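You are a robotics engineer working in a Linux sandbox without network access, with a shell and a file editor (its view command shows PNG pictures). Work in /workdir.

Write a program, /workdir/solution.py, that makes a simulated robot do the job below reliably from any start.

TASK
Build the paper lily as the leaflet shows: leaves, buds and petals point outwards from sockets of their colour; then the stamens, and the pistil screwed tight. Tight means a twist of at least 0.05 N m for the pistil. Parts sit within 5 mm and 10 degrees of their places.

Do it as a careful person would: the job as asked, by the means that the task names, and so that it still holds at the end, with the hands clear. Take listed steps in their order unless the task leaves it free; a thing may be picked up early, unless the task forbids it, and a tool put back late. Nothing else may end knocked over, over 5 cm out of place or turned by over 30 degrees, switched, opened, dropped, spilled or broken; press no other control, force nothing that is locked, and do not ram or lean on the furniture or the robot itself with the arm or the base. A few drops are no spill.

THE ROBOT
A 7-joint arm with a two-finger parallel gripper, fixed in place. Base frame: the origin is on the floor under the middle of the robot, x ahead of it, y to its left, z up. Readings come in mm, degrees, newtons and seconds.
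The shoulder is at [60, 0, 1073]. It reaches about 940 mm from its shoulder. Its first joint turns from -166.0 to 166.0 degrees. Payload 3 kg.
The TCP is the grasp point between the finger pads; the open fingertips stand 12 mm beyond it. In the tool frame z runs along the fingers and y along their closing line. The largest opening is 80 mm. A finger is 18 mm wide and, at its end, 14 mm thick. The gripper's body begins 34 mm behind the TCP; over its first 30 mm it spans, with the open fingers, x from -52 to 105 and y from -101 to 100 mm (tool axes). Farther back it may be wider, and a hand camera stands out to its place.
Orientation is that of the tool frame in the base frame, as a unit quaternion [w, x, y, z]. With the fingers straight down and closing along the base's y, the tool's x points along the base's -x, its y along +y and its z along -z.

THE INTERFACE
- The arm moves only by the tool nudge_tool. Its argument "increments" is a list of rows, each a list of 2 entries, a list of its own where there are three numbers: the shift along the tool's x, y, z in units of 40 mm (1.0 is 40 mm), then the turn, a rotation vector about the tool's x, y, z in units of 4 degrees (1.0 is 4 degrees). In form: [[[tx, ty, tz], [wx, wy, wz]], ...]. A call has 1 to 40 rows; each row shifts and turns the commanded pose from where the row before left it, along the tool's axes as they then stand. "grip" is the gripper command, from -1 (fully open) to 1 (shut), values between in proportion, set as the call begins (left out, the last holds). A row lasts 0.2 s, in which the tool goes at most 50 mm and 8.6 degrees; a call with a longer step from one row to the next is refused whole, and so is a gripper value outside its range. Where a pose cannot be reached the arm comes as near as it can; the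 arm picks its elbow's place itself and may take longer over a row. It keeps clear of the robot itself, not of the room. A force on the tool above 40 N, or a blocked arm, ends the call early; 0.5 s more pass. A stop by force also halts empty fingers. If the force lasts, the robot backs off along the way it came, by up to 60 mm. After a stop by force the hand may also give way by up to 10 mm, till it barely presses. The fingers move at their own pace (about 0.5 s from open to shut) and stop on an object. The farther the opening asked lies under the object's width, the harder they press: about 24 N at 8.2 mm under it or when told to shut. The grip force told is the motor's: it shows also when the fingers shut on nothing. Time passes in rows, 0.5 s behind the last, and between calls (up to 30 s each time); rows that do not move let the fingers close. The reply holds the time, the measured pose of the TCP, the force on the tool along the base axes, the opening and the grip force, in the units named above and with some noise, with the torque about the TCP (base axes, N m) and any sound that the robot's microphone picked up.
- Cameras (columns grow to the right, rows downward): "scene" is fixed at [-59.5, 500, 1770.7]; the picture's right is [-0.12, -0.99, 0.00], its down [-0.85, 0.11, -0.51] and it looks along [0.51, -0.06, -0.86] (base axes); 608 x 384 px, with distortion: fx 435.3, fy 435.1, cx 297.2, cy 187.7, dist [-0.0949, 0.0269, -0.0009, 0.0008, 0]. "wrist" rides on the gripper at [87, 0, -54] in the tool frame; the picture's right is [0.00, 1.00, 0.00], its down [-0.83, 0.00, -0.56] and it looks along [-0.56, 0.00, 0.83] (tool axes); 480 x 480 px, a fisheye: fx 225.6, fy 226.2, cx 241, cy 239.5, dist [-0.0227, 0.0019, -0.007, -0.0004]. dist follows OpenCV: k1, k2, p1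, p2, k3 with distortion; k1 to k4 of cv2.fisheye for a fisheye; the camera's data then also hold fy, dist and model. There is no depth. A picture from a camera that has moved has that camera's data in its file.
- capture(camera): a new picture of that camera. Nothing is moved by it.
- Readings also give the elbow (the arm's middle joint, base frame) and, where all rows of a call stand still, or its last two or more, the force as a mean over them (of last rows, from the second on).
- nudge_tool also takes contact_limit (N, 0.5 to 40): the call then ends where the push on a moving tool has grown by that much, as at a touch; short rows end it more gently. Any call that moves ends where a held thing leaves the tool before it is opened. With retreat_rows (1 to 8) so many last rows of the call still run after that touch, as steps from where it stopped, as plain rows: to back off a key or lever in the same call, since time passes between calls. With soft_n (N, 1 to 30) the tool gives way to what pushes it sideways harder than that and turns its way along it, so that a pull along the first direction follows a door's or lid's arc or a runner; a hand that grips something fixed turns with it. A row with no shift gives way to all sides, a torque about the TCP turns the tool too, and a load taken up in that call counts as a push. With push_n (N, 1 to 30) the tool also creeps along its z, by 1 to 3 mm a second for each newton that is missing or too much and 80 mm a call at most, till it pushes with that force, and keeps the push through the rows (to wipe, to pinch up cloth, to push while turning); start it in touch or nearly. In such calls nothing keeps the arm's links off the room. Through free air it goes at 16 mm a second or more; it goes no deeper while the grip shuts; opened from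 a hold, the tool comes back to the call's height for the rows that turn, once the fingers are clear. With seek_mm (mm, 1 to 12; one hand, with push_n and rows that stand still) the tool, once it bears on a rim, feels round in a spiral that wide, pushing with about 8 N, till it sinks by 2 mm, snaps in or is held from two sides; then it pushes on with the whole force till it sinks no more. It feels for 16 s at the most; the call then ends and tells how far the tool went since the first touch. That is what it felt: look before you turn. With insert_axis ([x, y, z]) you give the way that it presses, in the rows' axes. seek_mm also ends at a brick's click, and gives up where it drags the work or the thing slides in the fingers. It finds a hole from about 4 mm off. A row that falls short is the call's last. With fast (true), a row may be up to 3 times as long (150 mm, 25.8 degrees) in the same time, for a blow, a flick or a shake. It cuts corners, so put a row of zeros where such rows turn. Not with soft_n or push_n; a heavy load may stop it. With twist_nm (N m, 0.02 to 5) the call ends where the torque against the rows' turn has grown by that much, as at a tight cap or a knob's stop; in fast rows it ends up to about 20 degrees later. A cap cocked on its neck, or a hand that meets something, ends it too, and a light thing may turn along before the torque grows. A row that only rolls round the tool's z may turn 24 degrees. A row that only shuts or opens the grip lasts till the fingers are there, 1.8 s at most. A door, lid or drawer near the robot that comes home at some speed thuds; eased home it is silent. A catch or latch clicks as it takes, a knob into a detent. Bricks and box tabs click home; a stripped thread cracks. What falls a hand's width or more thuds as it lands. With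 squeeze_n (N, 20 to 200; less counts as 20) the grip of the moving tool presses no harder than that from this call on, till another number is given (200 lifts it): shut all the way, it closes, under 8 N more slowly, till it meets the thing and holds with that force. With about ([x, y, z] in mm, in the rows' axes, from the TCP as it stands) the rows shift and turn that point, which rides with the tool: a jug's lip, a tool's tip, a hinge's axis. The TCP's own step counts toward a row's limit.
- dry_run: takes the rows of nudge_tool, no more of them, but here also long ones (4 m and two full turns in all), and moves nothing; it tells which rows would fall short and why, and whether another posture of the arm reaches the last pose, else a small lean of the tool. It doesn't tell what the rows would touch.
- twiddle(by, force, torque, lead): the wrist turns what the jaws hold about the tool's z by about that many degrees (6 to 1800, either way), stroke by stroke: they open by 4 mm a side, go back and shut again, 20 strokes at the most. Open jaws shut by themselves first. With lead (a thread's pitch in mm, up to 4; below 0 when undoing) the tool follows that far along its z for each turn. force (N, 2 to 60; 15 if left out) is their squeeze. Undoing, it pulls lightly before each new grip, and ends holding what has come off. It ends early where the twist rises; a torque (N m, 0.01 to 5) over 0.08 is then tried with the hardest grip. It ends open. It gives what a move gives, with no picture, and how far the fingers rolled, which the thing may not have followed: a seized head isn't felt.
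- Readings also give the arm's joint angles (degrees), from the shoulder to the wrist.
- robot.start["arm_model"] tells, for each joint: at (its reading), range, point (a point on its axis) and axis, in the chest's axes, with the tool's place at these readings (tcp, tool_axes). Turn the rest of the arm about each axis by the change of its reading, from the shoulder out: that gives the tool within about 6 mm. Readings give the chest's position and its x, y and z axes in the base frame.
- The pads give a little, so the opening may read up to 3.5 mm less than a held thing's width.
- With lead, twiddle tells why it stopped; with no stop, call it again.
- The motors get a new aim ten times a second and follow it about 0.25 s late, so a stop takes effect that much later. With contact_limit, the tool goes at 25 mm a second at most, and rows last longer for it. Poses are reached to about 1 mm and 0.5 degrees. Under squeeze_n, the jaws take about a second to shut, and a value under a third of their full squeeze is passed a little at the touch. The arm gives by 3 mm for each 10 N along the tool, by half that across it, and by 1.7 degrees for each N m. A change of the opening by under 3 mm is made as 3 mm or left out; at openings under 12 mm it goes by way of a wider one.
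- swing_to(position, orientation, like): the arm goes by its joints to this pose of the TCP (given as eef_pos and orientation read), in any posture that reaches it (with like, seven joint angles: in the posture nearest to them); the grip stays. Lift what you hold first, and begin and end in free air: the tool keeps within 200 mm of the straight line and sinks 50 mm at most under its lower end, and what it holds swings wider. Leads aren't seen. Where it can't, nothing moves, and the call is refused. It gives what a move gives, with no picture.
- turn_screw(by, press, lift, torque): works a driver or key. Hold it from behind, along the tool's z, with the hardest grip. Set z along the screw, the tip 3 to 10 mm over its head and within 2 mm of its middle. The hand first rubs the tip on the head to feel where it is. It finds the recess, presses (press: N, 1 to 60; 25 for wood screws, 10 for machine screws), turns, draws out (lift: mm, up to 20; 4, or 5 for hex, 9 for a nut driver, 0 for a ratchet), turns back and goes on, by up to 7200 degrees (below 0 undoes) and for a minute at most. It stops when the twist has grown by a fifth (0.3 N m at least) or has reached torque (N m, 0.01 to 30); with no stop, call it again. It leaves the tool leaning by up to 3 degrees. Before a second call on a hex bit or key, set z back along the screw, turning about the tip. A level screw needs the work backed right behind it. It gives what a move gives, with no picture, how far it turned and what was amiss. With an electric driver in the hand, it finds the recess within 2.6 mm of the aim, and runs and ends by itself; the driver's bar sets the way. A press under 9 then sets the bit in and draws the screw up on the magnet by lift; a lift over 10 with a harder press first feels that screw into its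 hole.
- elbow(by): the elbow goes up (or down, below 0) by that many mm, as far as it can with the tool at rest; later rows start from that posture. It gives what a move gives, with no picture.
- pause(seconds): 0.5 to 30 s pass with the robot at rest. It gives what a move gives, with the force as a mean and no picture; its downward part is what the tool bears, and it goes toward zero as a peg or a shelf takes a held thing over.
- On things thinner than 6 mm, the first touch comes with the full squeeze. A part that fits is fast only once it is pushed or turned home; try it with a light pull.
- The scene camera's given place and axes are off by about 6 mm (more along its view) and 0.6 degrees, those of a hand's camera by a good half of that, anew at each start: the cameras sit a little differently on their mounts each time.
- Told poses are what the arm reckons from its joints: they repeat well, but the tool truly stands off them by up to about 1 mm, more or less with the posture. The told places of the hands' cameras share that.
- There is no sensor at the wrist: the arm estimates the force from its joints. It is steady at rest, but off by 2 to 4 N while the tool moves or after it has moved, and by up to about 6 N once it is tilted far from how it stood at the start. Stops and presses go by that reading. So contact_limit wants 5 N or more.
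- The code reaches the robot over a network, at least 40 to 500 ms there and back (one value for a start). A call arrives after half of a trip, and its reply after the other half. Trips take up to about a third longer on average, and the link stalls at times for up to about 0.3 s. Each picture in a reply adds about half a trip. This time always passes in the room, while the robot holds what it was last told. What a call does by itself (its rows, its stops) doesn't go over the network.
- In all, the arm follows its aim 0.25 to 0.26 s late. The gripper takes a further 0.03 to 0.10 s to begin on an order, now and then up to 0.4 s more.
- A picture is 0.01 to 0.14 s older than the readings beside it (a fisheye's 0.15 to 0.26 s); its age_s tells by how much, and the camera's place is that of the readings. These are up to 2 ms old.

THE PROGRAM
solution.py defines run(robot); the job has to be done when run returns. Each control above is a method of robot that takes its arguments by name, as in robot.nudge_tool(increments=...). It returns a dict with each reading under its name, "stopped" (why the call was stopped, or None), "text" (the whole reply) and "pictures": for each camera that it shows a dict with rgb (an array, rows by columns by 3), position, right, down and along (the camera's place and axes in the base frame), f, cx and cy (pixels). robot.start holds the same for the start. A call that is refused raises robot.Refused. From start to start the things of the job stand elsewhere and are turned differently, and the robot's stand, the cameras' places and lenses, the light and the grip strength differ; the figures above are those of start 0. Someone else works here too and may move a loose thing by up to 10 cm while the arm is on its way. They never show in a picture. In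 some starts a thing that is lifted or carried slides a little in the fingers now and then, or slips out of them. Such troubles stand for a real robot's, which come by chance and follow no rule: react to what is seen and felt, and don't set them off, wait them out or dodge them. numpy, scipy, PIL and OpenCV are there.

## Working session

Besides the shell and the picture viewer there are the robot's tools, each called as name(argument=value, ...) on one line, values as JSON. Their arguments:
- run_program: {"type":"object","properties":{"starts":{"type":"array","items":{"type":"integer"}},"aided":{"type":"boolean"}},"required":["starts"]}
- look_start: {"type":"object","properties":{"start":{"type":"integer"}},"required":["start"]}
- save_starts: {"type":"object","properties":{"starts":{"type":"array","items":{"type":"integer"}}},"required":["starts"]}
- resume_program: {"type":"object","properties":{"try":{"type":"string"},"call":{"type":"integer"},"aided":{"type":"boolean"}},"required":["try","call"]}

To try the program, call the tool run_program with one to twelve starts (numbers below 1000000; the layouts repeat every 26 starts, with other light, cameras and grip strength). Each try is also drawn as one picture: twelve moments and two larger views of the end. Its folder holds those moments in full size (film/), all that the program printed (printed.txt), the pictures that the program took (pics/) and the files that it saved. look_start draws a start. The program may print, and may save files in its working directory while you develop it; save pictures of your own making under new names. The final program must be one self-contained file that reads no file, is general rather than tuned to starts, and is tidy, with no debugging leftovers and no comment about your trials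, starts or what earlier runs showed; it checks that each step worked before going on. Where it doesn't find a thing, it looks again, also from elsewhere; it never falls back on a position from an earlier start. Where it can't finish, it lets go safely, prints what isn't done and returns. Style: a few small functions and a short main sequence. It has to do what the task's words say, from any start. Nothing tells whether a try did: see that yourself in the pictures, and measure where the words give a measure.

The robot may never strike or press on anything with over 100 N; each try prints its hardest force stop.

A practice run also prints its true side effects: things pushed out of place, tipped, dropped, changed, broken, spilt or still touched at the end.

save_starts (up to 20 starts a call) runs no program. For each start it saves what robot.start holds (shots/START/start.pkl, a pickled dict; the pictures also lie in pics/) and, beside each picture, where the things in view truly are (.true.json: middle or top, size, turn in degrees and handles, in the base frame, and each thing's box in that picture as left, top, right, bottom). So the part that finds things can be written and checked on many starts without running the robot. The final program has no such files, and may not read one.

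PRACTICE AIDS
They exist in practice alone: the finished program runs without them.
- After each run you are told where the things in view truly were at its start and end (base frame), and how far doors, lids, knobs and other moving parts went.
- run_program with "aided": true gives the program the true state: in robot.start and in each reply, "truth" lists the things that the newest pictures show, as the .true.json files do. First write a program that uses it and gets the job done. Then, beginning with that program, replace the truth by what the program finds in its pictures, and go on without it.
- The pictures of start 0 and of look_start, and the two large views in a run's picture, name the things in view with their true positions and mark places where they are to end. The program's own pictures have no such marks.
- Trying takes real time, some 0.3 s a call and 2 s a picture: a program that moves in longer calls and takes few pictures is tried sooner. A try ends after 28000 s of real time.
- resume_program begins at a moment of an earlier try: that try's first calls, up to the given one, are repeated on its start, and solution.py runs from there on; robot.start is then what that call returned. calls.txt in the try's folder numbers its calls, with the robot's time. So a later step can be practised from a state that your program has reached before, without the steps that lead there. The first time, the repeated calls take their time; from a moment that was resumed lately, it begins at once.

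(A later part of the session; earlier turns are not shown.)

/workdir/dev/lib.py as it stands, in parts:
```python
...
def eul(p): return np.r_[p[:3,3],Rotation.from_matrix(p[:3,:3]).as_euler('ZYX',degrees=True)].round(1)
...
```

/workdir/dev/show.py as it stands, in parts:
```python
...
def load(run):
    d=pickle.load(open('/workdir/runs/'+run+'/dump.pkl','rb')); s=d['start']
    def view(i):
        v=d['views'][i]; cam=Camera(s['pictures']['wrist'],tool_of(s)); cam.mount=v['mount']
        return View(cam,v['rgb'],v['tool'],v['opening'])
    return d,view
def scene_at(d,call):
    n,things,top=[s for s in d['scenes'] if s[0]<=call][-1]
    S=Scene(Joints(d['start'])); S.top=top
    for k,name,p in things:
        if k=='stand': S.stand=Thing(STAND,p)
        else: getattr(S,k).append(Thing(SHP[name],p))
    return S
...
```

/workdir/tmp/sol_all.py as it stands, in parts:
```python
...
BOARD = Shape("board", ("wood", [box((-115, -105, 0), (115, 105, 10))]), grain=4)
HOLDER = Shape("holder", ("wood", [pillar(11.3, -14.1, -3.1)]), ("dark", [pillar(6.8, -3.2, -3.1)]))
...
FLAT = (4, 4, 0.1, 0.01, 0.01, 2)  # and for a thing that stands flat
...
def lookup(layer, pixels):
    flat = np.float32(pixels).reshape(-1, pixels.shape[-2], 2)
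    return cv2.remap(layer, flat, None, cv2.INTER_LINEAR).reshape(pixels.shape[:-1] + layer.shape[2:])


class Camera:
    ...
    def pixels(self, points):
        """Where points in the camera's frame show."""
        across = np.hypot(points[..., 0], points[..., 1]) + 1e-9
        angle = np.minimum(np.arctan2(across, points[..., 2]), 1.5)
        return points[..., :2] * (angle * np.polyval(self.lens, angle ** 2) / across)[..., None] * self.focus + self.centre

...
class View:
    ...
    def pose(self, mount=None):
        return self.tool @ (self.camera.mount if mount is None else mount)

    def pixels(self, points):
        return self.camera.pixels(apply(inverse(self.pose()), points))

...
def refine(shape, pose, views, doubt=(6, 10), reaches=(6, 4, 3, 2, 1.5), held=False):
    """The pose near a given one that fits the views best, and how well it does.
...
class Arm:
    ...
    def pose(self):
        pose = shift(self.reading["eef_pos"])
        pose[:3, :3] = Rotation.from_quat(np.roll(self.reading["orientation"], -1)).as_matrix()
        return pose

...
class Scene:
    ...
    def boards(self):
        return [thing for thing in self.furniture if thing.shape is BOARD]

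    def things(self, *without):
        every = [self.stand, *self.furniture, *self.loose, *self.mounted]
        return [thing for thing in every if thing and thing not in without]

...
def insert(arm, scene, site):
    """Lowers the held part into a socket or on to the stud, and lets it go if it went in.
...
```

```bash
cd /workdir; S=400 C=4 ./py dev/show.py 042_start86 v350 v351 v352 v360; cat > tmp/t27.py <<'EOF'
import sys; sys.path.insert(0,'dev')
from show import *
d,view=load('042_start86'); S=scene_at(d,1603)
for t in S.things(): 
    if t.shape is not HOLDER and t not in S.mounted: print(t.shape.name,eul(t.pose))
for i in (352,353): print(eul(d['views'][i]['tool']),d['views'][i]['angles'])
EOF
./py tmp/t27.py; grep -n "" runs/042_start86/calls.txt | sed -n '1618,1632p' | cut -c1-200
```

```text
stand [438.7 366.9 739.3 -44.9  -0.    0. ]
easel [624. 622. 740.  51.   0.   0.]
board [602.3 105.6 737.3 134.7   0.    0. ]
board [136.5 559.6 737.8 140.4   0.   -0. ]
red petal [ 612.8  365.2  752.3 -138.8   19.2  -44.3]
pistil [561.   85.6 746.9 -79.7   0.2   0.8]
stamen ring [807.3 173.7 738.5  -7.3  -1.    0.5]
red petal [ 661.3 -124.7  752.6   35.8   13.1  -42.2]
[ 125.8  369.1  871.    79.9    0.  -179.7] [  62.2   -5.2   18.6  160.7    4.8   24.4 -183.5]
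[446.8 370.1 917.4  24.2 -14.8 179.8] [  26.6    8.    16.2  139.   -20.7   20.5 -143. ]
1618:1618 2796.1 s nudge_tool
1619:1619 2797.2 s nudge_tool
1620:1620 2798.1 s nudge_tool
1621:1621 2798.3 s capture
1622:1622 2799.5 s nudge_tool
1623:1623 2808.4 s nudge_tool
1624:1624 2811.1 s nudge_tool
1625:1625 2812.6 s nudge_tool
1626:1626 2814.4 s nudge_tool
1627:1627 2815.9 s nudge_tool
1628:1628 2823.8 s nudge_tool
1629:1629 2825.3 s nudge_tool
1630:1630 2826.2 s nudge_tool
1631:1631 2826.4 s capture
1632:1632 2829.6 s nudge_tool
```

View /workdir/tmp/a.png

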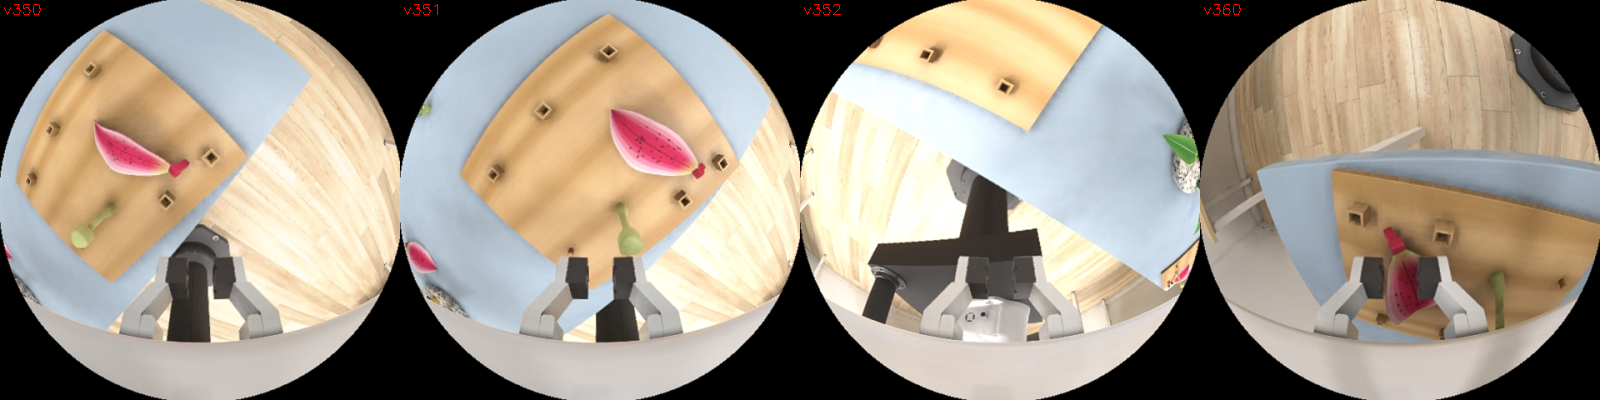

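```bash
cd /workdir; cat > tmp/t27.py <<'EOF'
import sys; sys.path.insert(0,'dev')
from show import *
d,view=load('042_start86'); S=scene_at(d,1603); B=S.boards[0]; last=None
for i,v in enumerate(d['views']):
    if i%2 or np.linalg.norm(v['tool'][:2,3]-B.pose[:2,3])>330: continue
    V=view(i); px=V.pixels(B.skin); vis=lookup(V.visible,px[::20]).mean()
    if vis>.6:
        q=refine(BOARD,B.pose,[V],FLAT)[1]; print('v%d c%d %.1f;'%(i,v['call'],q),end=' ')
EOF
./py tmp/t27.py; echo; grep "board" runs/042_start86/log.txt | cut -c1-90 | awk 'NR%4==0' | head -5
```

```text
v2 c9 1.0; v4 c18 0.9; v6 c24 0.9; v10 c37 0.9; v12 c43 1.0; v32 c141 0.9; v34 c147 0.8; v36 c153 1.0; v38 c159 1.0; v40 c168 0.9; v42 c174 1.0; v44 c181 0.9; v78 c348 0.9; v88 c402 1.0; v90 c409 1.0; v100 c459 0.8; v102 c472 0.8; v106 c489 1.0; v112 c516 0.8; v114 c524 0.5; v118 c546 1.0; v122 c564 0.9; v126 c582 1.0; v128 c589 0.9; v130 c602 0.6; v162 c762 0.9; v164 c768 1.0; v166 c775 0.9; v170 c796 0.7; v172 c807 0.9; v176 c833 1.0; v178 c839 1.0; v184 c868 1.0; v188 c888 0.9; v190 c903 0.9; v194 c923 0.9; v200 c950 0.9; v202 c956 1.0; v238 c1115 1.0; v240 c1122 1.0; v242 c1130 0.8; v244 c1136 1.0; v246 c1150 0.8; v248 c1158 0.8; v250 c1167 0.0; v252 c1177 0.0; v260 c1214 0.0; v262 c1220 0.0; v264 c1227 0.0; v266 c1234 0.0; v274 c1262 0.0; v276 c1268 0.0; v278 c1275 0.0; v280 c1281 0.0; v286 c1301 0.0; v288 c1308 0.0; v290 c1314 0.0; v292 c1321 0.0; v298 c1355 0.0; v300 c1364 0.0; v302 c1371 0.0; v304 c1379 0.0; v306 c1388 0.0; v308 c1396 0.0; v310 c1407 0.0; v312 c1415 0.0; v314 c1424 0.0; v346 c1568 0.0; v350 c1599 0.0; v358 c1636 0.0; v366 c1672 0.0; v368 c1685 0.0; v370 c1691 0.0; v372 c1698 0.0; v374 c1704 0.0; v378 c1723 0.0; v380 c1729 0.0; v382 c1738 0.0; v384 c1744 0.0; v386 c1751 0.0; v396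 c1798 0.0; v398 c1808 0.0; v400 c1815 0.0; v408 c1842 0.0; v410 c1848 0.0; v416 c1869 0.0; v418 c1876 0.0; v422 c1890 0.0; v424 c1896 0.0; v426 c1904 0.0; v428 c1910 0.0; v434 c1935 0.0; v436 c1941 0.0; v440 c1954 0.0; v442 c1960 0.0; v452 c1995 0.0; v454 c2001 0.0; v460 c2020 0.0; v462 c2026 0.0; v466 c2039 0.0; v468 c2045 0.0; v470 c2053 0.0; v472 c2059 0.0; v478 c2079 0.0; v480 c2087 0.0; v484 c2102 0.0; v486 c2108 0.0; v496 c2147 0.0; v498 c2155 0.0; v504 c2178 0.0; v506 c2186 0.0; v510 c2204 0.0; v512 c2212 0.0; v514 c2224 0.0; v516 c2232 0.0; v522 c2260 0.0; v524 c2266 0.0; v528 c2279 0.0; v530 c2285 0.0; v540 c2320 0.0; v542 c2326 0.0; v546 c2339 0.0; v548 c2346 0.0; v550 c2354 0.0; v554 c2367 0.0; v556 c2373 0.0; v566 c2416 0.0; v568 c2424 0.0; v574 c2449 0.0; v576 c2457 0.0; v580 c2475 0.0; v582 c2483 0.0; v592 c2524 0.0; v594 c2530 0.0; v598 c2543 0.0; v600 c2549 0.0; v602 c2555 0.0; v606 c2568 0.0; v608 c2574 0.0; 
c115      f41 follow board v 27 28 q 0.70 (0.70 0.54) d 0.6 0.4 0.0 -0.0 -0.0 -0.3
c459      f120 follow board v 99 100 q 0.75 (0.75 0.75) d 0.6 -4.0 0.0 0.0 -0.0 -0.0
c888      f221 follow board v 187 188 q 0.91 (0.91 0.92) d 0.9 -0.5 0.0 -0.0 -0.0 -0.4
c1078      f272 follow board v 231 232 q 0.82 (0.82 0.88) d 1.7 0.8 0.1 0.0 -0.0 0.3
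c1255      f307 follow board v 271 272 q 0.01 (0.01 0.14) d -0.1 -0.1 0.0 -0.0 -0.0 -0.0
```

```bash
cd /workdir; W=135 ./lg 042_start86 1130 1180 | grep -v "find_sw\|locate_stand" | sed 's/ petal//' | head -30; S=400 C=4 ./py dev/show.py 042_start86 v247 v248 v249 v250
```

```text
c1133 f286 follow board v 242 243 q 0.78 (0.78 0.70) d 2.2 -0.2 -0.0 0.0 0.0 0.0
c1133 f287 find_again red v 242 243 q 0.84 (0.84 0.84) d -2.7 -0.8 1.8 2.0 -0.2 -0.7
c1133 inspect -> red 448.6 36.2 752.4 93.7 18.7 -43.8 r378 low 0.0
c1133 carry 17.0 r26l6i holde(571.4 23.8 761.2 44.7 0.0 -0.0) gap 3.5
c1136 f288 check_holder holder v 244 q 0.35 d -2.8 0.4 -0.0 0.0 0.0 -0.0
c1141 f289 pick red v 245 q 0.85 d 0.1 0.1 -0.9 -0.4 0.1 0.3
c1141 f290 pick red v 242 243 245 q 0.84 d 0.0 0.1 -1.0 -0.1 -0.1 0.1
c1146 sq25 op 9.8 g21 F -0.6 -0.3 0.8 
c1150 f291 fit_held red v 246 q 0.89 (0.89 0.88) d -0.0 -0.3 -0.2 -1.9 -1.2 -0.2
c1150 take_hold -> held-plan -0.1 -0.1 -0.5 -2.1 -1.4 0.1
c1150 insert holde(571.4 23.8 761.2 44.7 0.0 -0.0) gap 4.0
c1153 f292 fit_held red v 247 q 0.95 (0.95 0.93) d 0.0 0.0 0.0 -0.9 -0.5 -1.1
c1158 f293 locate_seat holder v 247 248 q 0.27 d -0.3 1.1 0.2 -0.0 0.0 -0.0
c1163 f294 fit_held red v 249 q 0.23 d 0.3 1.0 0.5 1.0 0.9 -2.3
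c1167 f295 fit_held red v 250 q 0.41 (0.31 0.41) d 1.7 -2.0 3.9 -0.3 4.6 14.6
c1167 lay table1(651.4 -109.2 753.9 13.8 24.0 0.0)
c1171 f296 fit_held red v 251 q 0.73 (0.73 0.77) d -0.9 -0.3 -1.3 0.6 -2.5 0.1
c1173 SHORT 2.3 -1.2 6.1 1.1 -0.4 0.1 z 36.8 F -0.6 -0.9 13.7 st 613 [ 12 51 -25 90 12 68 -31] clock: 1970.1|eef_pos: [653.3, -110.6, 7
c1173 TROUBLE the arm fell short
c1173 free_hand 
c1174 lay table1(650.1 -100.8 753.9 3.1 24.0 0.0)
c1177 f297 fit_held red v 252 q 0.80 (0.80 0.83) d -0.5 -0.2 -0.7 0.5 -1.9 0.1
```

View /workdir/tmp/a.png

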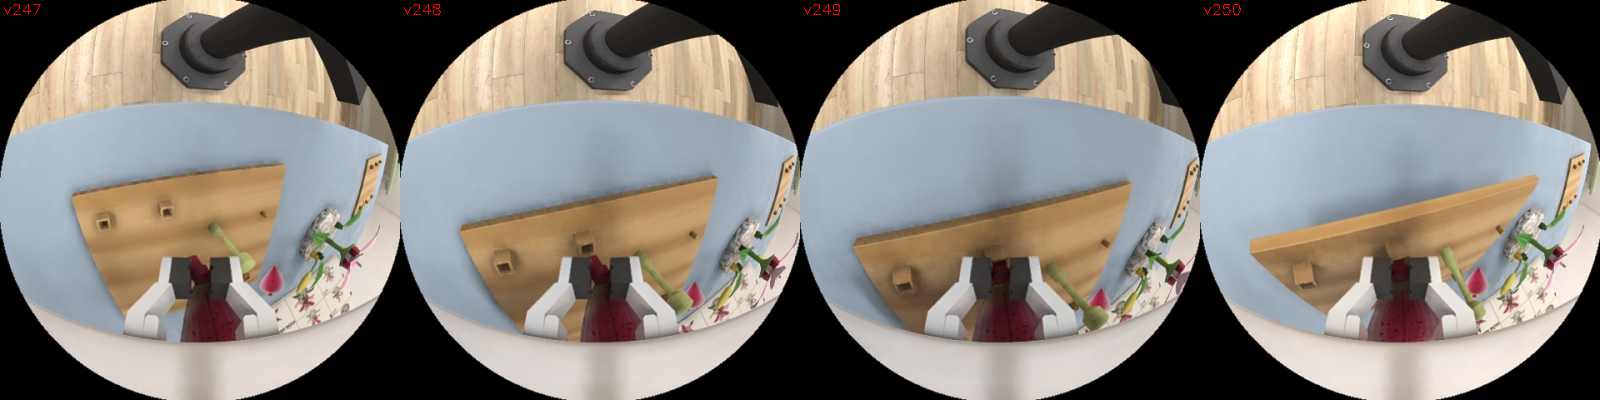

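```bash
cd /workdir; wc -l src/*; cat mk; cat src/p7_job.py
```

```text
   96 src/p0_head.py
  207 src/p1_shapes.py
  390 src/p2_vision.py
  151 src/p3_arm.py
  230 src/p4_plan.py
  139 src/p5_scene.py
  496 src/p6_moves.py
  158 src/p7_job.py
 1867 total
#!/bin/bash
cd /workdir; cat src/p*.py > solution.py; [ "$1" = final ] || cat dev/tail.py $1 >> solution.py; python3 -m py_compile solution.py && wc -l solution.py


# ---------------------------------------------------------------- making room

def clear(arm, scene, taken_up):
    """Sets aside the loose parts that would lie under or close beside what taken_up(shape) stands for."""
    def in_the_way(part):
        if np.linalg.norm(part.middle - scene.stand.pose[:3, 3]) > 280:
            return False
        ghost = thinned(np.vstack([taken_up(part.shape) + 6 * way for way in (X, -X, Y, -Y, -Z)]), 3)
        source = Site(part.shape, part.pose, np.vstack([scene.cloud(part), ghost]), arm.joints)
        return cKDTree(ghost).query(part.skin)[0].min() < 6 or not best_move(source, list(scene.rests(part)), grips(part.shape)).grip
    for _ in range(10):
        part = next(filter(in_the_way, scene.loose), None)
        if part:
            views = inspect(arm, scene, part)
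            if in_the_way(part):
                carry(arm, scene, part, views, way_aside(scene, part))


def clear_flower(arm, scene):
    """Makes room for the flower: each part has to be free once those that go on before it are mounted."""
    order = list(SEATS)
    clear(arm, scene, lambda shape: scene.finished(order[:order.index(shape)]))


def handicap(scene, pose):
    """How awkward the leaves' seats are for the arm with the stand in a pose."""
    furniture = np.vstack([thing.skin for thing in scene.furniture])
    if gap_in_plan(apply(pose, STAND.corners), furniture) < 5:
        return np.inf
    cloud, total = np.vstack([furniture, apply(pose, STAND.skin)]), 0
    for seat in SEATS[LEAF]:
        site = Site(LEAF, pose @ seat, cloud, scene.joints, scene.stand)
        flat = (grip for grip in grips(LEAF) if grip.cost < 1.5 and site.put(grip) < np.inf and site.effort(grip) < 9)
        total += min((site.strain(grip) for grip in flat), default=10)
    return total


def shift_stand(arm, scene, home):
    """Sets the stand a little nearer and turns it a little, if the arm cannot serve all its sockets otherwise."""
    if handicap(scene, scene.stand.pose) < 1:
        return
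    inward = -heading(azimuth(home[:3, 3] - SHOULDER))
    goal = min((shift(turn(Z, side)[:3, :3] @ inward * distance) @ home @ turn(Z, angle)
                for distance, side, angle in product((20, 42), (0, 40, -40), (0, 13, -13, 26, -26))),
               key=lambda pose: handicap(scene, pose) + apart(home, pose).sum() / 100)
    clear(arm, scene, lambda shape: apply(goal, STAND.skin))
    cloud = thinned(scene.cloud(scene.stand), 6)
    pinches = [turn(Z, yaw) @ shift(0, 1.5, 108.5) @ downward(side) for yaw in (0, 120, 240) for side in (0, 180)]
    pinch = next((pinch for pinch in pinches if all(
        slack(pose @ pinch, 62, cloud) > 5 and within_reach(arm, pose @ pinch, cloud)
        for pose in (scene.stand.pose, goal))), None)
    if pinch is None:
        return
    arm.open(62)
    travel(arm, scene, shift(0, 0, 50) @ scene.stand.pose @ pinch)
    if refine(STAND, scene.stand.pose, [arm.look()], (1.5, 1))[1] < 0.3 or arm.glide(
            scene.stand.pose @ pinch, step=4, contact_limit=8):
        raise Trouble("the stand is not under the fingers")
    arm.shut(40)
    arm.glide(shift(0, 0, 4) @ arm.aim, shift(0, 0, 4) @ goal @ pinch, goal @ pinch, step=2, rest=2)
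    scene.move_stand(arm.pose @ inverse(pinch))
    arm.open(62)
    arm.go(shift(0, 0, 50) @ arm.aim, step=10)
    locate_stand(arm, scene)


# ---------------------------------------------------------------- the job

def advance(arm, scene, shape):
    """Looks at the handiest part of a shape, and makes the next move with it unless it is in its seat."""
    if len(scene.spare(shape)) < scene.missing(shape):
        gather(scene, sweep(arm, scene) + look_around(arm, scene, scene.stand.middle), True)
    if not scene.spare(shape):
        raise Trouble(f"no {shape.name} is to be seen")
    part = min(scene.spare(shape), key=lambda part: (
        part.doubt != SOCKETED, len(part.barred) // 3, np.linalg.norm(part.middle - arm.pose[:3, 3])))
    views = inspect(arm, scene, part)
    if scene.sits(part):
        return scene.mount(part)
    seats = scene.seats(part)
    carry(arm, scene, part, views, first_move(scene.source(part), seats, scene.stops(part), part.grips), seats)


def build(arm, scene):
    """Mounts the parts in the leaflet's order."""
    for _ in range(70):
        shape = next(filter(scene.missing, SEATS), None)
        if shape is None:
            return
        persist(advance, arm, scene, shape)
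    raise Trouble(f"the {shape.name} does not get to its seat")


def tighten(arm, scene):
    """Screws the pistil down till the twist rises, and once more to be sure of it."""
    pistil = scene.mounted[-1]
    inspect(arm, scene, pistil)
    cloud = thinned(scene.cloud(), 6)
    tools = (placed(downward(azimuth(pistil.middle - SHOULDER) + swivel), apply(pistil.pose, 67 * Z))
             for swivel in (0, 45, -45, 90, -90, 180))
    tool = next((tool for tool in tools if within_reach(arm, tool, cloud)), None)
    if tool is None:
        raise Trouble("the pistil is out of reach")
    arm.open(30)
    travel(arm, scene, shift(0, 0, HOVER) @ tool)
    arm.settle(tool, contact_limit=8)
    stops = 0
    for _ in range(6):
        stops = stops + 1 if "torque" in (arm.call("twiddle", by=720, force=15, torque=0.08, lead=1) or "") else 0
        if stops == 2:
            break
    arm.aim = arm.pose
    arm.open(30)
    arm.go(shift(0, 0, HOVER) @ arm.aim, step=10)
    if stops < 2:
        raise Trouble("the pistil does not get tight")


def free_hand(arm, scene):
    """Gets the hand empty and clear after a step went wrong."""
    if arm.held and arm.opening < 3:
        give_up(arm, scene, grounded(arm.held.shape, arm.pose @ arm.held.pose))
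    arm.glide(shift(0, 0, 30) @ arm.aim, step=10)
    if arm.held:
        put(arm, scene, [])


def persist(step, arm, scene, *arguments):
    """Does a step, and starts it anew whenever it goes wrong."""
    for attempt in range(10):
        try:
            if attempt:
                free_hand(arm, scene)
            if attempt and scene.stand:
                locate_stand(arm, scene)
            return step(arm, scene, *arguments)
        except Trouble as trouble:
            reason = trouble
    raise reason


def run(robot):
    arm = Arm(robot)
    scene = Scene(arm.joints)
    try:
        persist(survey, arm, scene)
        with suppress(Trouble):
            persist(shift_stand, arm, scene, scene.stand.pose)
            persist(clear_flower, arm, scene)
        build(arm, scene)
        persist(tighten, arm, scene)
    except Trouble as trouble:
        left = [f"{scene.missing(shape)} x {shape.name}" for shape in SEATS if scene.missing(shape)]
        print(f"Stopped: {trouble}. Not done: {', '.join(left + ['tightening the pistil'])}.")
    with suppress(Trouble):
        free_hand(arm, scene)
```

```bash
cd /workdir; cat src/p6_moves.py
```

```text
# ---------------------------------------------------------------- getting about

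def raised(tool, height):
    """A tool pose at another height, drawn in or pushed out as far as the arm's reach asks for."""
    tool = shift(0, 0, height - tool[2, 3]) @ tool
    outward = heading(azimuth(tool[:3, 3] - SHOULDER))
    while tool[2, 3] > 950 and stretch(tool) > 705:
        tool = shift(-5 * outward) @ tool
    while stretch(tool) < 255:
        tool = shift(5 * outward) @ tool
    return tool


def crossing(arm, goal, height):
    """Tool poses across the table at a height, turning as the joints do, and the joint angles on the way."""
    start, end = raised(arm.aim, height), raised(goal, height)
    here, there = arm.joints.solve(start, arm.angles), arm.joints.solve(end, arm.joints.solve(goal))
    if here is None or there is None:
        return [], []
    count = int(max(apart(start, end)[0] / 40, abs(there - here).max() / 7)) + 2
    angles = np.linspace(here, there, count)
    arc = np.linspace(*((radius(pose[:3, 3]), azimuth(pose[:3, 3] - SHOULDER)) for pose in (start, end)), count)
    poses = [placed(pose, (*SHOULDER[:2], height) + reach * heading(side))
             for pose, (reach, side) in zip(arm.joints.forward(angles)[0], arc)]
    return [start, *poses[1:-1], end], angles


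def swing_over(arm, goal):
    """Changes the arm's posture high over the table; by way of a plain one, if it cannot be done at once."""
    above, angles = raised(goal, 1100), arm.joints.solve(goal)
    if angles is None:
        raise Trouble("the place is out of reach")
    arm.glide(raised(arm.aim, max(arm.aim[2, 3], 950)), raised(arm.aim, 1100))
    try:
        arm.swing(above, angles)
    except Trouble:
        side = azimuth(arm.aim[:3, 3] - SHOULDER)
        plain = placed(downward(side), SHOULDER + 500 * heading(side) + 30 * Z)
        arm.swing(plain, arm.joints.solve(plain))
        arm.swing(above, angles)


def travel(arm, scene, goal):
    """Moves the hand up, across and down to a pose, keeping as low as there is room."""
    cloud = thinned(scene.cloud(), 8)
    obstacles = cKDTree(cloud)

    def clear(tool, angles):
        load = apply(tool @ arm.held.pose, arm.held.shape.corners) if arm.held else tool[None, :3, 3]
        return (slack(tool, arm.opening, cloud) >= 15 and forearm_clear(arm.joints, angles, cloud, 0)
                and load[:, 2].min() > TABLE + 15 and obstacles.query(load)[0].min() > 18)
    for height in np.arange(max(arm.aim[2, 3], goal[2, 3]), 1200, 25):
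        path, angles = crossing(arm, goal, height)
        if path and all(map(clear, path, angles)):
            rise = path[:1] if height > arm.aim[2, 3] + 1 else []
            arrived = not arm.glide(*rise, *path[1:]) and abs(arm.angles - angles[-1]).max() < 60
            break
    else:
        arrived = False
    if not arrived or arm.joints.solve(goal, arm.angles) is None:
        swing_over(arm, goal)
        arm.go(raised(goal, min(height, 1100)), step=30)
    if apart(arm.aim, goal)[0] > 1:
        arm.go(goal, step=30)


def within_reach(arm, tool, cloud):
    angles = arm.joints.solve(tool, margin=5) if 270 < stretch(tool) < 712 else None
    return angles is not None and forearm_clear(arm.joints, angles, cloud)


def look_at(arm, scene, spot, side, offset):
    """A view of a spot from above, with the camera off it by an offset and on about the given side of the hand."""
    cloud = thinned(scene.cloud(), 8)
    offset = offset - np.clip(radius(spot + offset) - 860, 0, 150) * heading(azimuth(spot - SHOULDER))
    for height, swivel, lean in product(range(160, 440, 40), (0, 40, -40, 90, -90, 180), (15, 30, 0, 45)):
        tool = downward(side + swivel, lean)
        tool = placed(tool, spot + offset + height * Z - tool[:3, :3] @ arm.camera.mount[:3, 3])
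        if stretch(tool) < 700 and slack(tool, arm.opening, cloud, 25) >= 25 and within_reach(arm, tool, cloud):
            travel(arm, scene, tool)
            return arm.look()
    raise Trouble("no place to look from")


def look_around(arm, scene, spot):
    """Views of a spot from four sides."""
    sides = azimuth(spot - SHOULDER) + np.array([-20, -100, -180, -265])
    return [look_at(arm, scene, spot + 90 * Z, side, 75 * heading(side)) for side in sides]


def sweep(arm, scene):
    """Views of the whole table."""
    views = []
    for reach, side in CHANCE.uniform(-1, 1, 2) * (20, 6) + (
            (510, 100), (510, 73), (510, 45), (510, 17), (510, -10), (710, -8), (710, 18), (710, 45), (710, 72), (710, 98)):
        travel(arm, scene, placed(downward(side - 8, 25), SHOULDER + reach * heading(side) - 13 * Z))
        views.append(arm.look())
    return views


# ---------------------------------------------------------------- keeping track of things

def gather(scene, views, area):
    """Adds the parts within an area that are not accounted for."""
    leaflet = scene.furniture[0]
    for view in views:
        view.blot(view.visible, [EASEL.skin], leaflet.pose)
        for thing in (scene.stand, *scene.loose, *scene.mounted):
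            coloured = [piece for piece, colour in zip(thing.shape.pieces, thing.shape.colours) if colour != "stone"]
            view.blot(view.unexplained, coloured, thing.pose)
    area = area & footprint(FLOOR_PLAN[scene.top], 30) & ~footprint(leaflet.skin, 5)
    levels = [(shape, area, MARKS[shape][3]) for shape in MARKS]
    if scene.mounted:  # a part may have fallen on the flower
        levels += [(shape, area & footprint(scene.stand.middle[None], 150), range(35, 180, 15)) for shape in MARKS]
    for shape, region, heights in levels:
        if count := scene.missing(shape) - len(scene.spare(shape)):
            known = [part for part in scene.things() if part.shape is shape]
            scene.loose += find_parts(shape, count, views, region, heights, known)


def survey(arm, scene):
    """Finds everything on the table, and how the camera sits on the hand."""
    views = sweep(arm, scene)
    calibrate(arm.camera, views)
    scene.top, leaflet, boards = find_furniture(views)
    scene.furniture, scene.loose = [leaflet, *boards], []
    scene.stand = Thing(STAND, find_stand(STAND, views, scene.top & ~footprint(leaflet.skin, 5))[0])
    gather(scene, views, True)
    scene.furniture += [holder for board in boards for holder in find_holders(views, board)]
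    calibrate(arm.camera, locate_stand(arm, scene), scene.stand)


def locate_stand(arm, scene):
    """Measures the stand from four sides, and follows it if it has moved. Returns the views."""
    for _ in range(3):
        spot = scene.stand.pose[:3, 3]
        views = look_around(arm, scene, spot)
        pose, quality = track(scene.flower(), scene.stand.pose, views, (2, 2, 0.3, 0.03, 0.03, 2))
        if quality < 0.5:
            pose, quality = max((pose, quality), find_stand(scene.flower(), views, footprint(spot[None], 160)),
                                key=lambda fit: fit[1])
        if quality > 0.3:
            scene.move_stand(pose)
            if np.linalg.norm(pose[:3, 3] - spot) < 15:
                return views
    raise Trouble("the stand is not to be seen")


def settled(scene, part, pose, views):
    """A fitted pose, corrected by what the part rests on. A lying pistil's is unrolled, as its flats do not show."""
    shape, corners = part.shape, apply(pose, part.shape.corners)
    if corners[:, 2].min() > TABLE + 2 and gap_in_plan(corners, scene.cloud(part)) > 4:
        pose = refine(shape, grounded(shape, pose), views, (3, 3, 0.3, 3, 3, 3), (4, 3, 2, 1.5))[0]
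    if shape is PISTIL and tilt(pose) > 30:
        return pose @ turn(Z, azimuth(pose[2]) + 90)
    height = apply(pose, PEG[0])[:, 2].min() - TABLE
    if shape in RESTING and height < 15 and tilt(pose) < 90:  # the peg's end is on the table or on a board
        return shift(0, 0, round(height, -1) - height) @ pose
    return pose


def find_again(scene, part, views):
    """The pose of a part about its last place, and how well it fits."""
    pose, quality = track(part.shape, part.pose, views, part.doubt)
    quality -= absurdity(part.shape, pose)
    if quality > 0.75:
        return pose, quality
    found = search(part.shape, apply(pose, MARKS[part.shape][0]), views)
    margin = 0.3 if quality > 0.3 and scene.sits(Thing(part.shape, pose)) else 0.1
    return found if found[1] > quality + margin else (pose, quality)


def inspect(arm, scene, part):
    """Measures a loose part from close by and returns the views. If it is not there, it is sought nearby."""
    side, views = azimuth(part.middle - SHOULDER), []
    for offset in (55 * heading(side + 90), 100 * heading(side + 30)):
        pair = [look_at(arm, scene, part.middle, side, sign * offset) for sign in (-1, 1)]
        scene.follow(pair, part.middle)
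        views += [view.behind(scene.stand, *scene.mounted) for view in pair]
        pose, quality = find_again(scene, part, views)
        if quality > 0.65:
            break
    if quality > 0.4:
        part.pose = settled(scene, part, pose, views)
        return views
    seek(arm, scene, part)
    raise Trouble(f"the {part.shape.name} is not where it was")


def seek(arm, scene, part):
    """Forgets a part, and looks for what lies about its last place."""
    scene.loose.remove(part)
    gather(scene, look_around(arm, scene, part.middle), footprint(part.middle[None], 170))


def find_swung(shape, pose, view):
    """The likeliest pose of a held part that has swung or slid far between the pads."""
    starts = [shift(slide * Z) @ pivoted(7 * Z, Y, angle) @ pose for angle, slide in product(range(-88, 89, 8), (0, 4))]
    poses, qualities = zip(*(refine(shape, start, [view], (3, 0.6, 3, 2, 5, 2), WIDE, held=True) for start in starts))
    return poses[np.argmax(qualities + agreement(shape, view.tool @ poses, [view]))]


def fit_held(arm, view, fit):
    """The held part's pose in the tool frame, and how well it fits a view."""
    pose, doubt = arm.grasp, np.repeat([0.6, 2.0], 3)
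    if arm.opening < 8.6 and abs(pose[1, 1]) > 0.7:  # a collar that is pressed flat can only move along the pads
        pose = twisted(pose, np.r_[-pose[1, 3] * Y, np.degrees(np.cross(pose[:3, 1], Y)) * np.sign(pose[1, 1])])
        doubt[[1, 3, 5]] /= 5
    return fit(arm.held.shape, pose, [view], doubt, held=True)


def see_held(arm):
    """Measures how the part sits in the fingers, out in the open. Returns the view past it, and how well it shows."""
    view, part = arm.look(), arm.held
    pose, quality = fit_held(arm, view, track)
    part.pose = pose if quality > 0.3 else find_swung(part.shape, arm.grasp, view)
    if (apart(arm.grasp, part.pose) > (1.5, 4)).any():
        arm.grasp = part.pose
    return view.behind(Thing(part.shape, view.tool @ part.pose)), quality


# ---------------------------------------------------------------- handling parts

def pick(arm, scene, part, grip, views):
    """Brings the fingers round a part, and takes it."""
    arm.open(grip.opening)
    travel(arm, scene, part.pose @ grip.tool @ shift(0, 0, -HOVER))
    view = arm.look().behind(scene.stand, *scene.mounted)
    pose, quality = refine(part.shape, part.pose, [view], (2, 4))
    if quality < 0.3 or np.linalg.norm(apply(pose - part.pose, part.shape.middle)) > 7:
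        raise Trouble(f"the {part.shape.name} is not under the fingers")
    part.pose = refine(part.shape, part.pose, views + [view], part.doubt, (4, 3, 2, 1.5))[0]
    arm.settle(part.pose @ grip.tool @ shift(0, 0, -14))
    arm.glide(part.pose @ grip.tool, step=3, contact_limit=8)
    part.doubt = LYING
    if apart(arm.pose, part.pose @ grip.tool)[0] > 3:
        raise Trouble(f"the fingers meet something on the way to the {part.shape.name}")
    take_hold(arm, scene, part, grip, view)


def take_hold(arm, scene, part, grip, before):
    """Shuts the fingers on a part, lifts it and looks at how it sits."""
    arm.shut(20 if part.shape in (BUD, STAMENS) else 25)
    if abs(arm.opening - grip.width) > 4:
        arm.open(grip.opening + 4)
        raise Trouble(f"the fingers missed the {part.shape.name}")
    scene.loose.remove(part)
    arm.held, place, plugged = part, part.pose, part.plugged
    arm.grasp = part.pose = inverse(arm.pose) @ place
    if plugged:  # a peg that leans in its socket would jam
        peg = place @ shift(-8 * Z)
        arm.go(placed(turn(Z, azimuth(peg[:3, 0])), peg[:3, 3]) @ inverse(peg) @ arm.aim, step=1.5, rest=1)
    arm.go(shift(0, 0, 20) @ arm.aim, step=3 if plugged else 5)
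    arm.go(shift(0, 0, 20) @ arm.aim, step=15)
    after, quality = see_held(arm)
    if plugged and place[2, 3] < TABLE + 30 and not board_stayed(scene, before, after):
        arm.glide(shift(0, 0, -40) @ arm.aim, step=2)
        let_go(arm, scene, place)
        raise Trouble(f"the {part.shape.name} sticks in its holder")
    if quality < 0.3:
        raise Trouble(f"the {part.shape.name} sits badly in the fingers")
    arm.grasp = part.pose


def board_stayed(scene, before, after):
    """Whether the board under the hand shows in its place in the second of two views, too."""
    board = min(scene.boards, key=lambda board: apart(board.pose, after.tool)[0])
    first, second = (refine(BOARD, board.pose, [view], FLAT)[1] for view in (before, after))
    return second > 0.35 * first


def held_grip(arm):
    return Grip(inverse(arm.held.pose), arm.opening + 0.5, 0)


def give_up(arm, scene, pose):
    """Counts the held part as loose again, in the pose in which it is expected to end."""
    part, arm.held = arm.held, None
    part.pose = pose
    scene.loose.append(part)
    return part


def let_go(arm, scene, pose):
    """Opens the fingers a little and backs away along them."""
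    give_up(arm, scene, pose)
    arm.open(max(arm.opening + RELEASE + 0.5, 13))
    arm.go(arm.aim @ shift(0, 0, -HOVER), step=8)


def check_holder(arm, scene, site):
    """Measures the holder of a site from above, and forgets it if it does not show as an empty one."""
    holder, spot = site.socket, site.pose[:3, 3]
    view = look_at(arm, scene, spot, azimuth(spot - SHOULDER), 0 * Z)
    pose, quality = refine(HOLDER, holder.pose, [view], (3, 3, 0.1, 0.01, 0.01, 0.01), (5, 3, 2, 1.5))
    if quality < 0.18:
        scene.furniture.remove(holder)
        raise Trouble("the holder is not where it was")
    holder.pose = pose


def locate_seat(arm, scene, site, view, height):
    """Measures a socket in a view from above and in a second one, with the held part at a height over it."""
    base, pose = site.socket, site.socket.pose
    if base is scene.stand:
        pose, quality = track(scene.flower(), pose, [view], (1, 1, 0.2, 0.02, 0.02, 1))
        if quality < 0.3:
            raise Trouble("the stand is not where it was")
    arm.settle(shift(0, 0, height) @ pose @ site.seat @ held_grip(arm).tool)
    close = arm.look().behind(Thing(site.shape, arm.pose @ arm.held.pose))
    views = [view.behind(*scene.mounted), close.behind(*scene.mounted)]
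    pose = refine(base.shape, pose, views, (1, 1, 0.4, 0.02, 0.02, 0.7), (4, 3, 2, 1.5))[0]
    if base is scene.stand:
        scene.move_stand(shift(0, 0, base.pose[2, 3] - pose[2, 3]) @ pose)
    return pose @ site.seat


def hover(arm, scene, site, height):
    """Holds the part at a height over its socket and measures it. Returns the view, and how well the part shows."""
    travel(arm, scene, shift(0, 0, height) @ site.socket.pose @ site.seat @ held_grip(arm).tool)
    view, quality = see_held(arm)
    if quality < 0.3:
        raise Trouble(f"the {site.shape.name} sits badly in the fingers")
    return view, quality


def insert(arm, scene, site):
    """Lowers the held part into a socket or on to the stud, and lets it go if it went in.

    The rim slopes, so the height at which a try is stopped tells how far off the middle it was.
    A part that is hidden down there is lifted and looked at, and put back the same way if it was in.
    """
    lead, grasp, width, entered = LEADS.get(site.shape, 11), arm.held.pose, arm.opening, False
    limit = 6.5 if site.shape is BUD and width > 9 else 9
    spots = np.mgrid[-4:4.1:0.25, -4:4.1:0.25].reshape(2, -1).T
    sight = unit(apply(inverse(grasp), LENS))[:2]  # the camera tells least about what is off along its view
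    astray = spots - (1.0 * (site.shape is LEAF and site.socket is scene.stand), 0)
    odds = np.exp(-(astray ** 2).sum(1) / 3 + (astray @ sight) ** 2 / 5)

    def inside(offset):
        return offset[2] < lead - 3.7 and np.linalg.norm(offset[:2]) < 3.5 and abs(arm.opening - width) < 1
    view, shown = hover(arm, scene, site, lead + 60)
    for _ in range(9):
        grip, spot = held_grip(arm), spots[odds.argmax()]
        if site.gap(grip) == np.inf or apart(grasp, arm.held.pose)[1] > 10:
            return
        seat = locate_seat(arm, scene, site, view, lead + 12)
        tool, last = seat @ shift(spot, 0) @ grip.tool, np.clip(3, site.gap(grip) - 1.5, site.gap(grip) + 1.5)
        arm.settle(shift(0, 0, lead + 3) @ tool, contact_limit=14)
        arm.glide(shift(0, 0, max(last, lead - 6.5)) @ tool, step=1, contact_limit=limit, rest=1)
        low = inverse(seat) @ arm.pose
        pose, quality = fit_held(arm, arm.look().behind(scene.stand, *scene.mounted), refine)
        seen = quality > max(0.7 * shown, 0.3)
        if (seen or entered) and inside(offset := apply(low, (pose if seen else arm.held.pose)[:3, 3])):
            arm.glide(shift(0, 0, last - offset[2]) @ arm.aim, step=1.5, contact_limit=6, rest=1)
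            arm.held.doubt = SOCKETED
            return let_go(arm, scene, seat)
        arm.go(shift(0, 0, 15) @ arm.aim, step=4)
        view, shown = hover(arm, scene, site, lead + 60)
        offset = apply(low, arm.held.pose[:3, 3])
        if not (entered := inside(offset)):
            miss = abs(spots - (spot + offset[:2]) / 2).max(1)
            odds *= (miss > 0.8) * (0.1 + np.exp(-0.5 * (lead - 3.3 + np.minimum(miss, 3.6) - offset[2]) ** 2))


def lay(arm, scene, site):
    """Sets the held part on the table."""
    travel(arm, scene, shift(0, 0, 40) @ site.pose @ held_grip(arm).tool)
    see_held(arm)
    tool = shift(0, 0, min(site.gap(held_grip(arm)), 25)) @ site.pose @ held_grip(arm).tool
    arm.settle(shift(0, 0, 4) @ tool)
    arm.glide(shift(0, 0, -0.5) @ tool, step=1.5, contact_limit=8, rest=1)
    let_go(arm, scene, site.end.pose)


def put(arm, scene, sites):
    """Puts the held part at the first of some sites that takes it, or else at the best place on the table."""
    def cost(site):
        return site.put(grip) + site.effort(grip) if site.put(grip) < np.inf else np.inf

    def rests():
        part = Thing(arm.held.shape, placed(downward(0) @ arm.held.pose, arm.pose[:3, 3]))
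        yield from sorted(scene.rests(part), key=cost)
    grip = held_grip(arm)
    for site in chain(sites, rests()):
        if cost(site) < np.inf:
            (insert if site.socket else lay)(arm, scene, site)
            if not arm.held:
                return
            grip = held_grip(arm)
    raise Trouble(f"there is no place for the {arm.held.shape.name}")


def way_aside(scene, part):
    """The best move of a part to a roomy place on the table."""
    return best_move(scene.source(part), list(scene.rests(part)), part.grips)


def awkwardness(scene, part, pose):
    """How poorly a part would lie in a pose: hard to grip, far off, hemmed in, or near the table's edge."""
    site, middle = Site(part.shape, pose, scene.cloud(part), scene.joints), apply(pose, part.shape.middle)
    grip = min([20] + [grip.cost + site.take(grip) for grip in grips(part.shape) if grip.cost < 15])
    inland = ndimage.distance_transform_edt(scene.top)[cell_of(middle)] * CELL
    return (grip + max(radius(pose[:3, 3]) - 750, 0) / 8 + max(radius(middle) - 750, 0) / 20 + max(50 - inland, 0) / 3
            - min(gap_in_plan(site.others[site.others[:, 2] > site.skin[:, 2].min() + 3], site.skin), 30) / 4)


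def swings(scene, part):
    """The free ways to swing a lying part round, best first: the point it turns on, the one to push, and the angle."""
    cloud, skin, root = scene.cloud(part), thinned(part.skin, 3), part.pose[:3, 3]
    spans = np.linalg.norm(skin - root, axis=1)
    belly, tip = skin[np.where(spans > 25, skin[:, 2], np.inf).argmin()], skin[spans.argmax()]
    levers = [(belly, root), (root, belly)] + [(belly, tip)] * int(np.linalg.norm(tip - belly) > 35)
    obstacles = cKDTree(cloud[cloud[:, 2] > skin[:, 2].min() + 3])

    def room(pivot, angle):
        return obstacles.query(apply(pivoted(pivot, Z, angle), skin), distance_upper_bound=5)[0].min()
    free = [(pivot, end, side * angle) for (pivot, end), side, angle in product(levers, (1, -1), (20, 35, 60, 90, 120))
            if min(room(pivot, side * step) for step in range(5, angle + 1, 5)) > min(room(pivot, 0), 4) - 2]
    return sorted(free, key=lambda way: awkwardness(scene, part, pivoted(way[0], Z, way[2]) @ part.pose)
                  + abs(way[2]) / 40 + CHANCE.uniform(0, 2))


def stroke(arm, scene, part, swing, pusher, opening):
    """The tool's way for a swing, or None. The pusher, given as points in the tool frame, keeps low down."""
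    (pivot, end, angle), cloud, skin = swing, thinned(scene.cloud(part), 3), part.skin
    trees, point = {False: cKDTree(cloud), True: cKDTree(skin)}, pusher[pusher[:, 2] > pusher[:, 2].max() - 1].mean(0)

    def free(tool, of_part=False):
        return (trees[of_part].query(apply(tool, pusher), distance_upper_bound=3)[0].min() > 1.5 + of_part
                and slack(tool, opening, skin if of_part else cloud, 0) >= 0)
    leans = (0, 20, 35, 46) if opening else (0, 15)  # leaning fingers would sweep the whole part along
    for share, lean, swivel, height in product((0.92, 0.75), leans, (0, 30, -30, 60, -60, 90, -90), (2, 7, 12)):
        spot = pivot + share * (end - pivot)
        tool = downward(azimuth(spot - SHOULDER) + swivel, lean)
        tool = placed(tool, np.r_[(spot - apply(tool, point))[:2], TABLE + height - apply(tool, pusher)[:, 2].min()])
        arc = [shift(apply(pivoted(pivot, Z, step * np.sign(angle)), spot) - spot) @ tool for step in range(-70, 130, 5)]
        first = next((index for index in range(14, -1, -1) if free(arc[index], True)), 14)
        path = arc[first:first + abs(angle) // 5 + 2]
        if first < 14 and all(stretch(tool) < 708 and free(tool) for tool in path) and all(
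                free(shift(0, 0, 30) @ tool) and within_reach(arm, tool, cloud) for tool in (path[0], path[-1])):
            return path
    return None


def push(arm, scene, part, swing, path):
    """Swings a part by a gentle stroke."""
    travel(arm, scene, shift(0, 0, 35) @ path[0])
    arm.settle(shift(0, 0, 20) @ path[0])
    arm.glide(path[0], step=3, contact_limit=6)
    arm.glide(*path[1:], step=4, contact_limit=10)
    arm.glide(shift(path[-2][:3, 3] - path[-1][:3, 3]) @ arm.aim, shift(0, 0, 35) @ arm.aim, step=8)
    part.pose = pivoted(swing[0], Z, swing[2]) @ part.pose


def rake(arm, scene, part, swing, pistil):
    """Swings a part that is too far off for the fingers with the foot of the pistil."""
    views, move = inspect(arm, scene, pistil), way_aside(scene, pistil)
    if not move.grip:
        return coax(arm, scene, pistil)
    pick(arm, scene, pistil, move.grip, views)
    if path := stroke(arm, scene, part, swing, pistil.skin, arm.opening):
        push(arm, scene, part, swing, path)
    put(arm, scene, [move.target])


def coax(arm, scene, part):
    """Frees a part that no grip fits: takes a neighbour away, or swings the part so that it lies more handily."""
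    for other in scene.loose:
        if other is not part and gap_in_plan(other.skin, part.skin) < 15 and way_aside(scene, other).grip:
            views = inspect(arm, scene, other)
            if (move := way_aside(scene, other)).grip:
                return carry(arm, scene, other, views, move)
    for swing in swings(scene, part) if not part.plugged else ():
        if path := stroke(arm, scene, part, swing, FINGERTIPS.skin, 0):
            arm.open(0)
            push(arm, scene, part, swing, path)
            return arm.open(30)
        for pistil in scene.spare(PISTIL) if part.shape is not PISTIL else ():
            if stroke(arm, scene, part, swing, apply(inverse(grips(PISTIL)[0].tool), PISTIL.skin), 16):
                return rake(arm, scene, part, swing, pistil)
    raise Trouble(f"the {part.shape.name} lies where the hand cannot get at it")


def carry(arm, scene, part, views, move, seats=()):
    """Makes a planned move with a part. Without a plan, or after three failures, the part is coaxed instead."""
    part.barred.append(move.grip)
    if not move.grip or len(part.barred) % 4 == 0:
        return coax(arm, scene, part)
    if move.target.socket in scene.furniture:
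        check_holder(arm, scene, move.target)
    pick(arm, scene, part, move.grip, views)
    put(arm, scene, [move.target, *seats])
    part.barred.clear()
```

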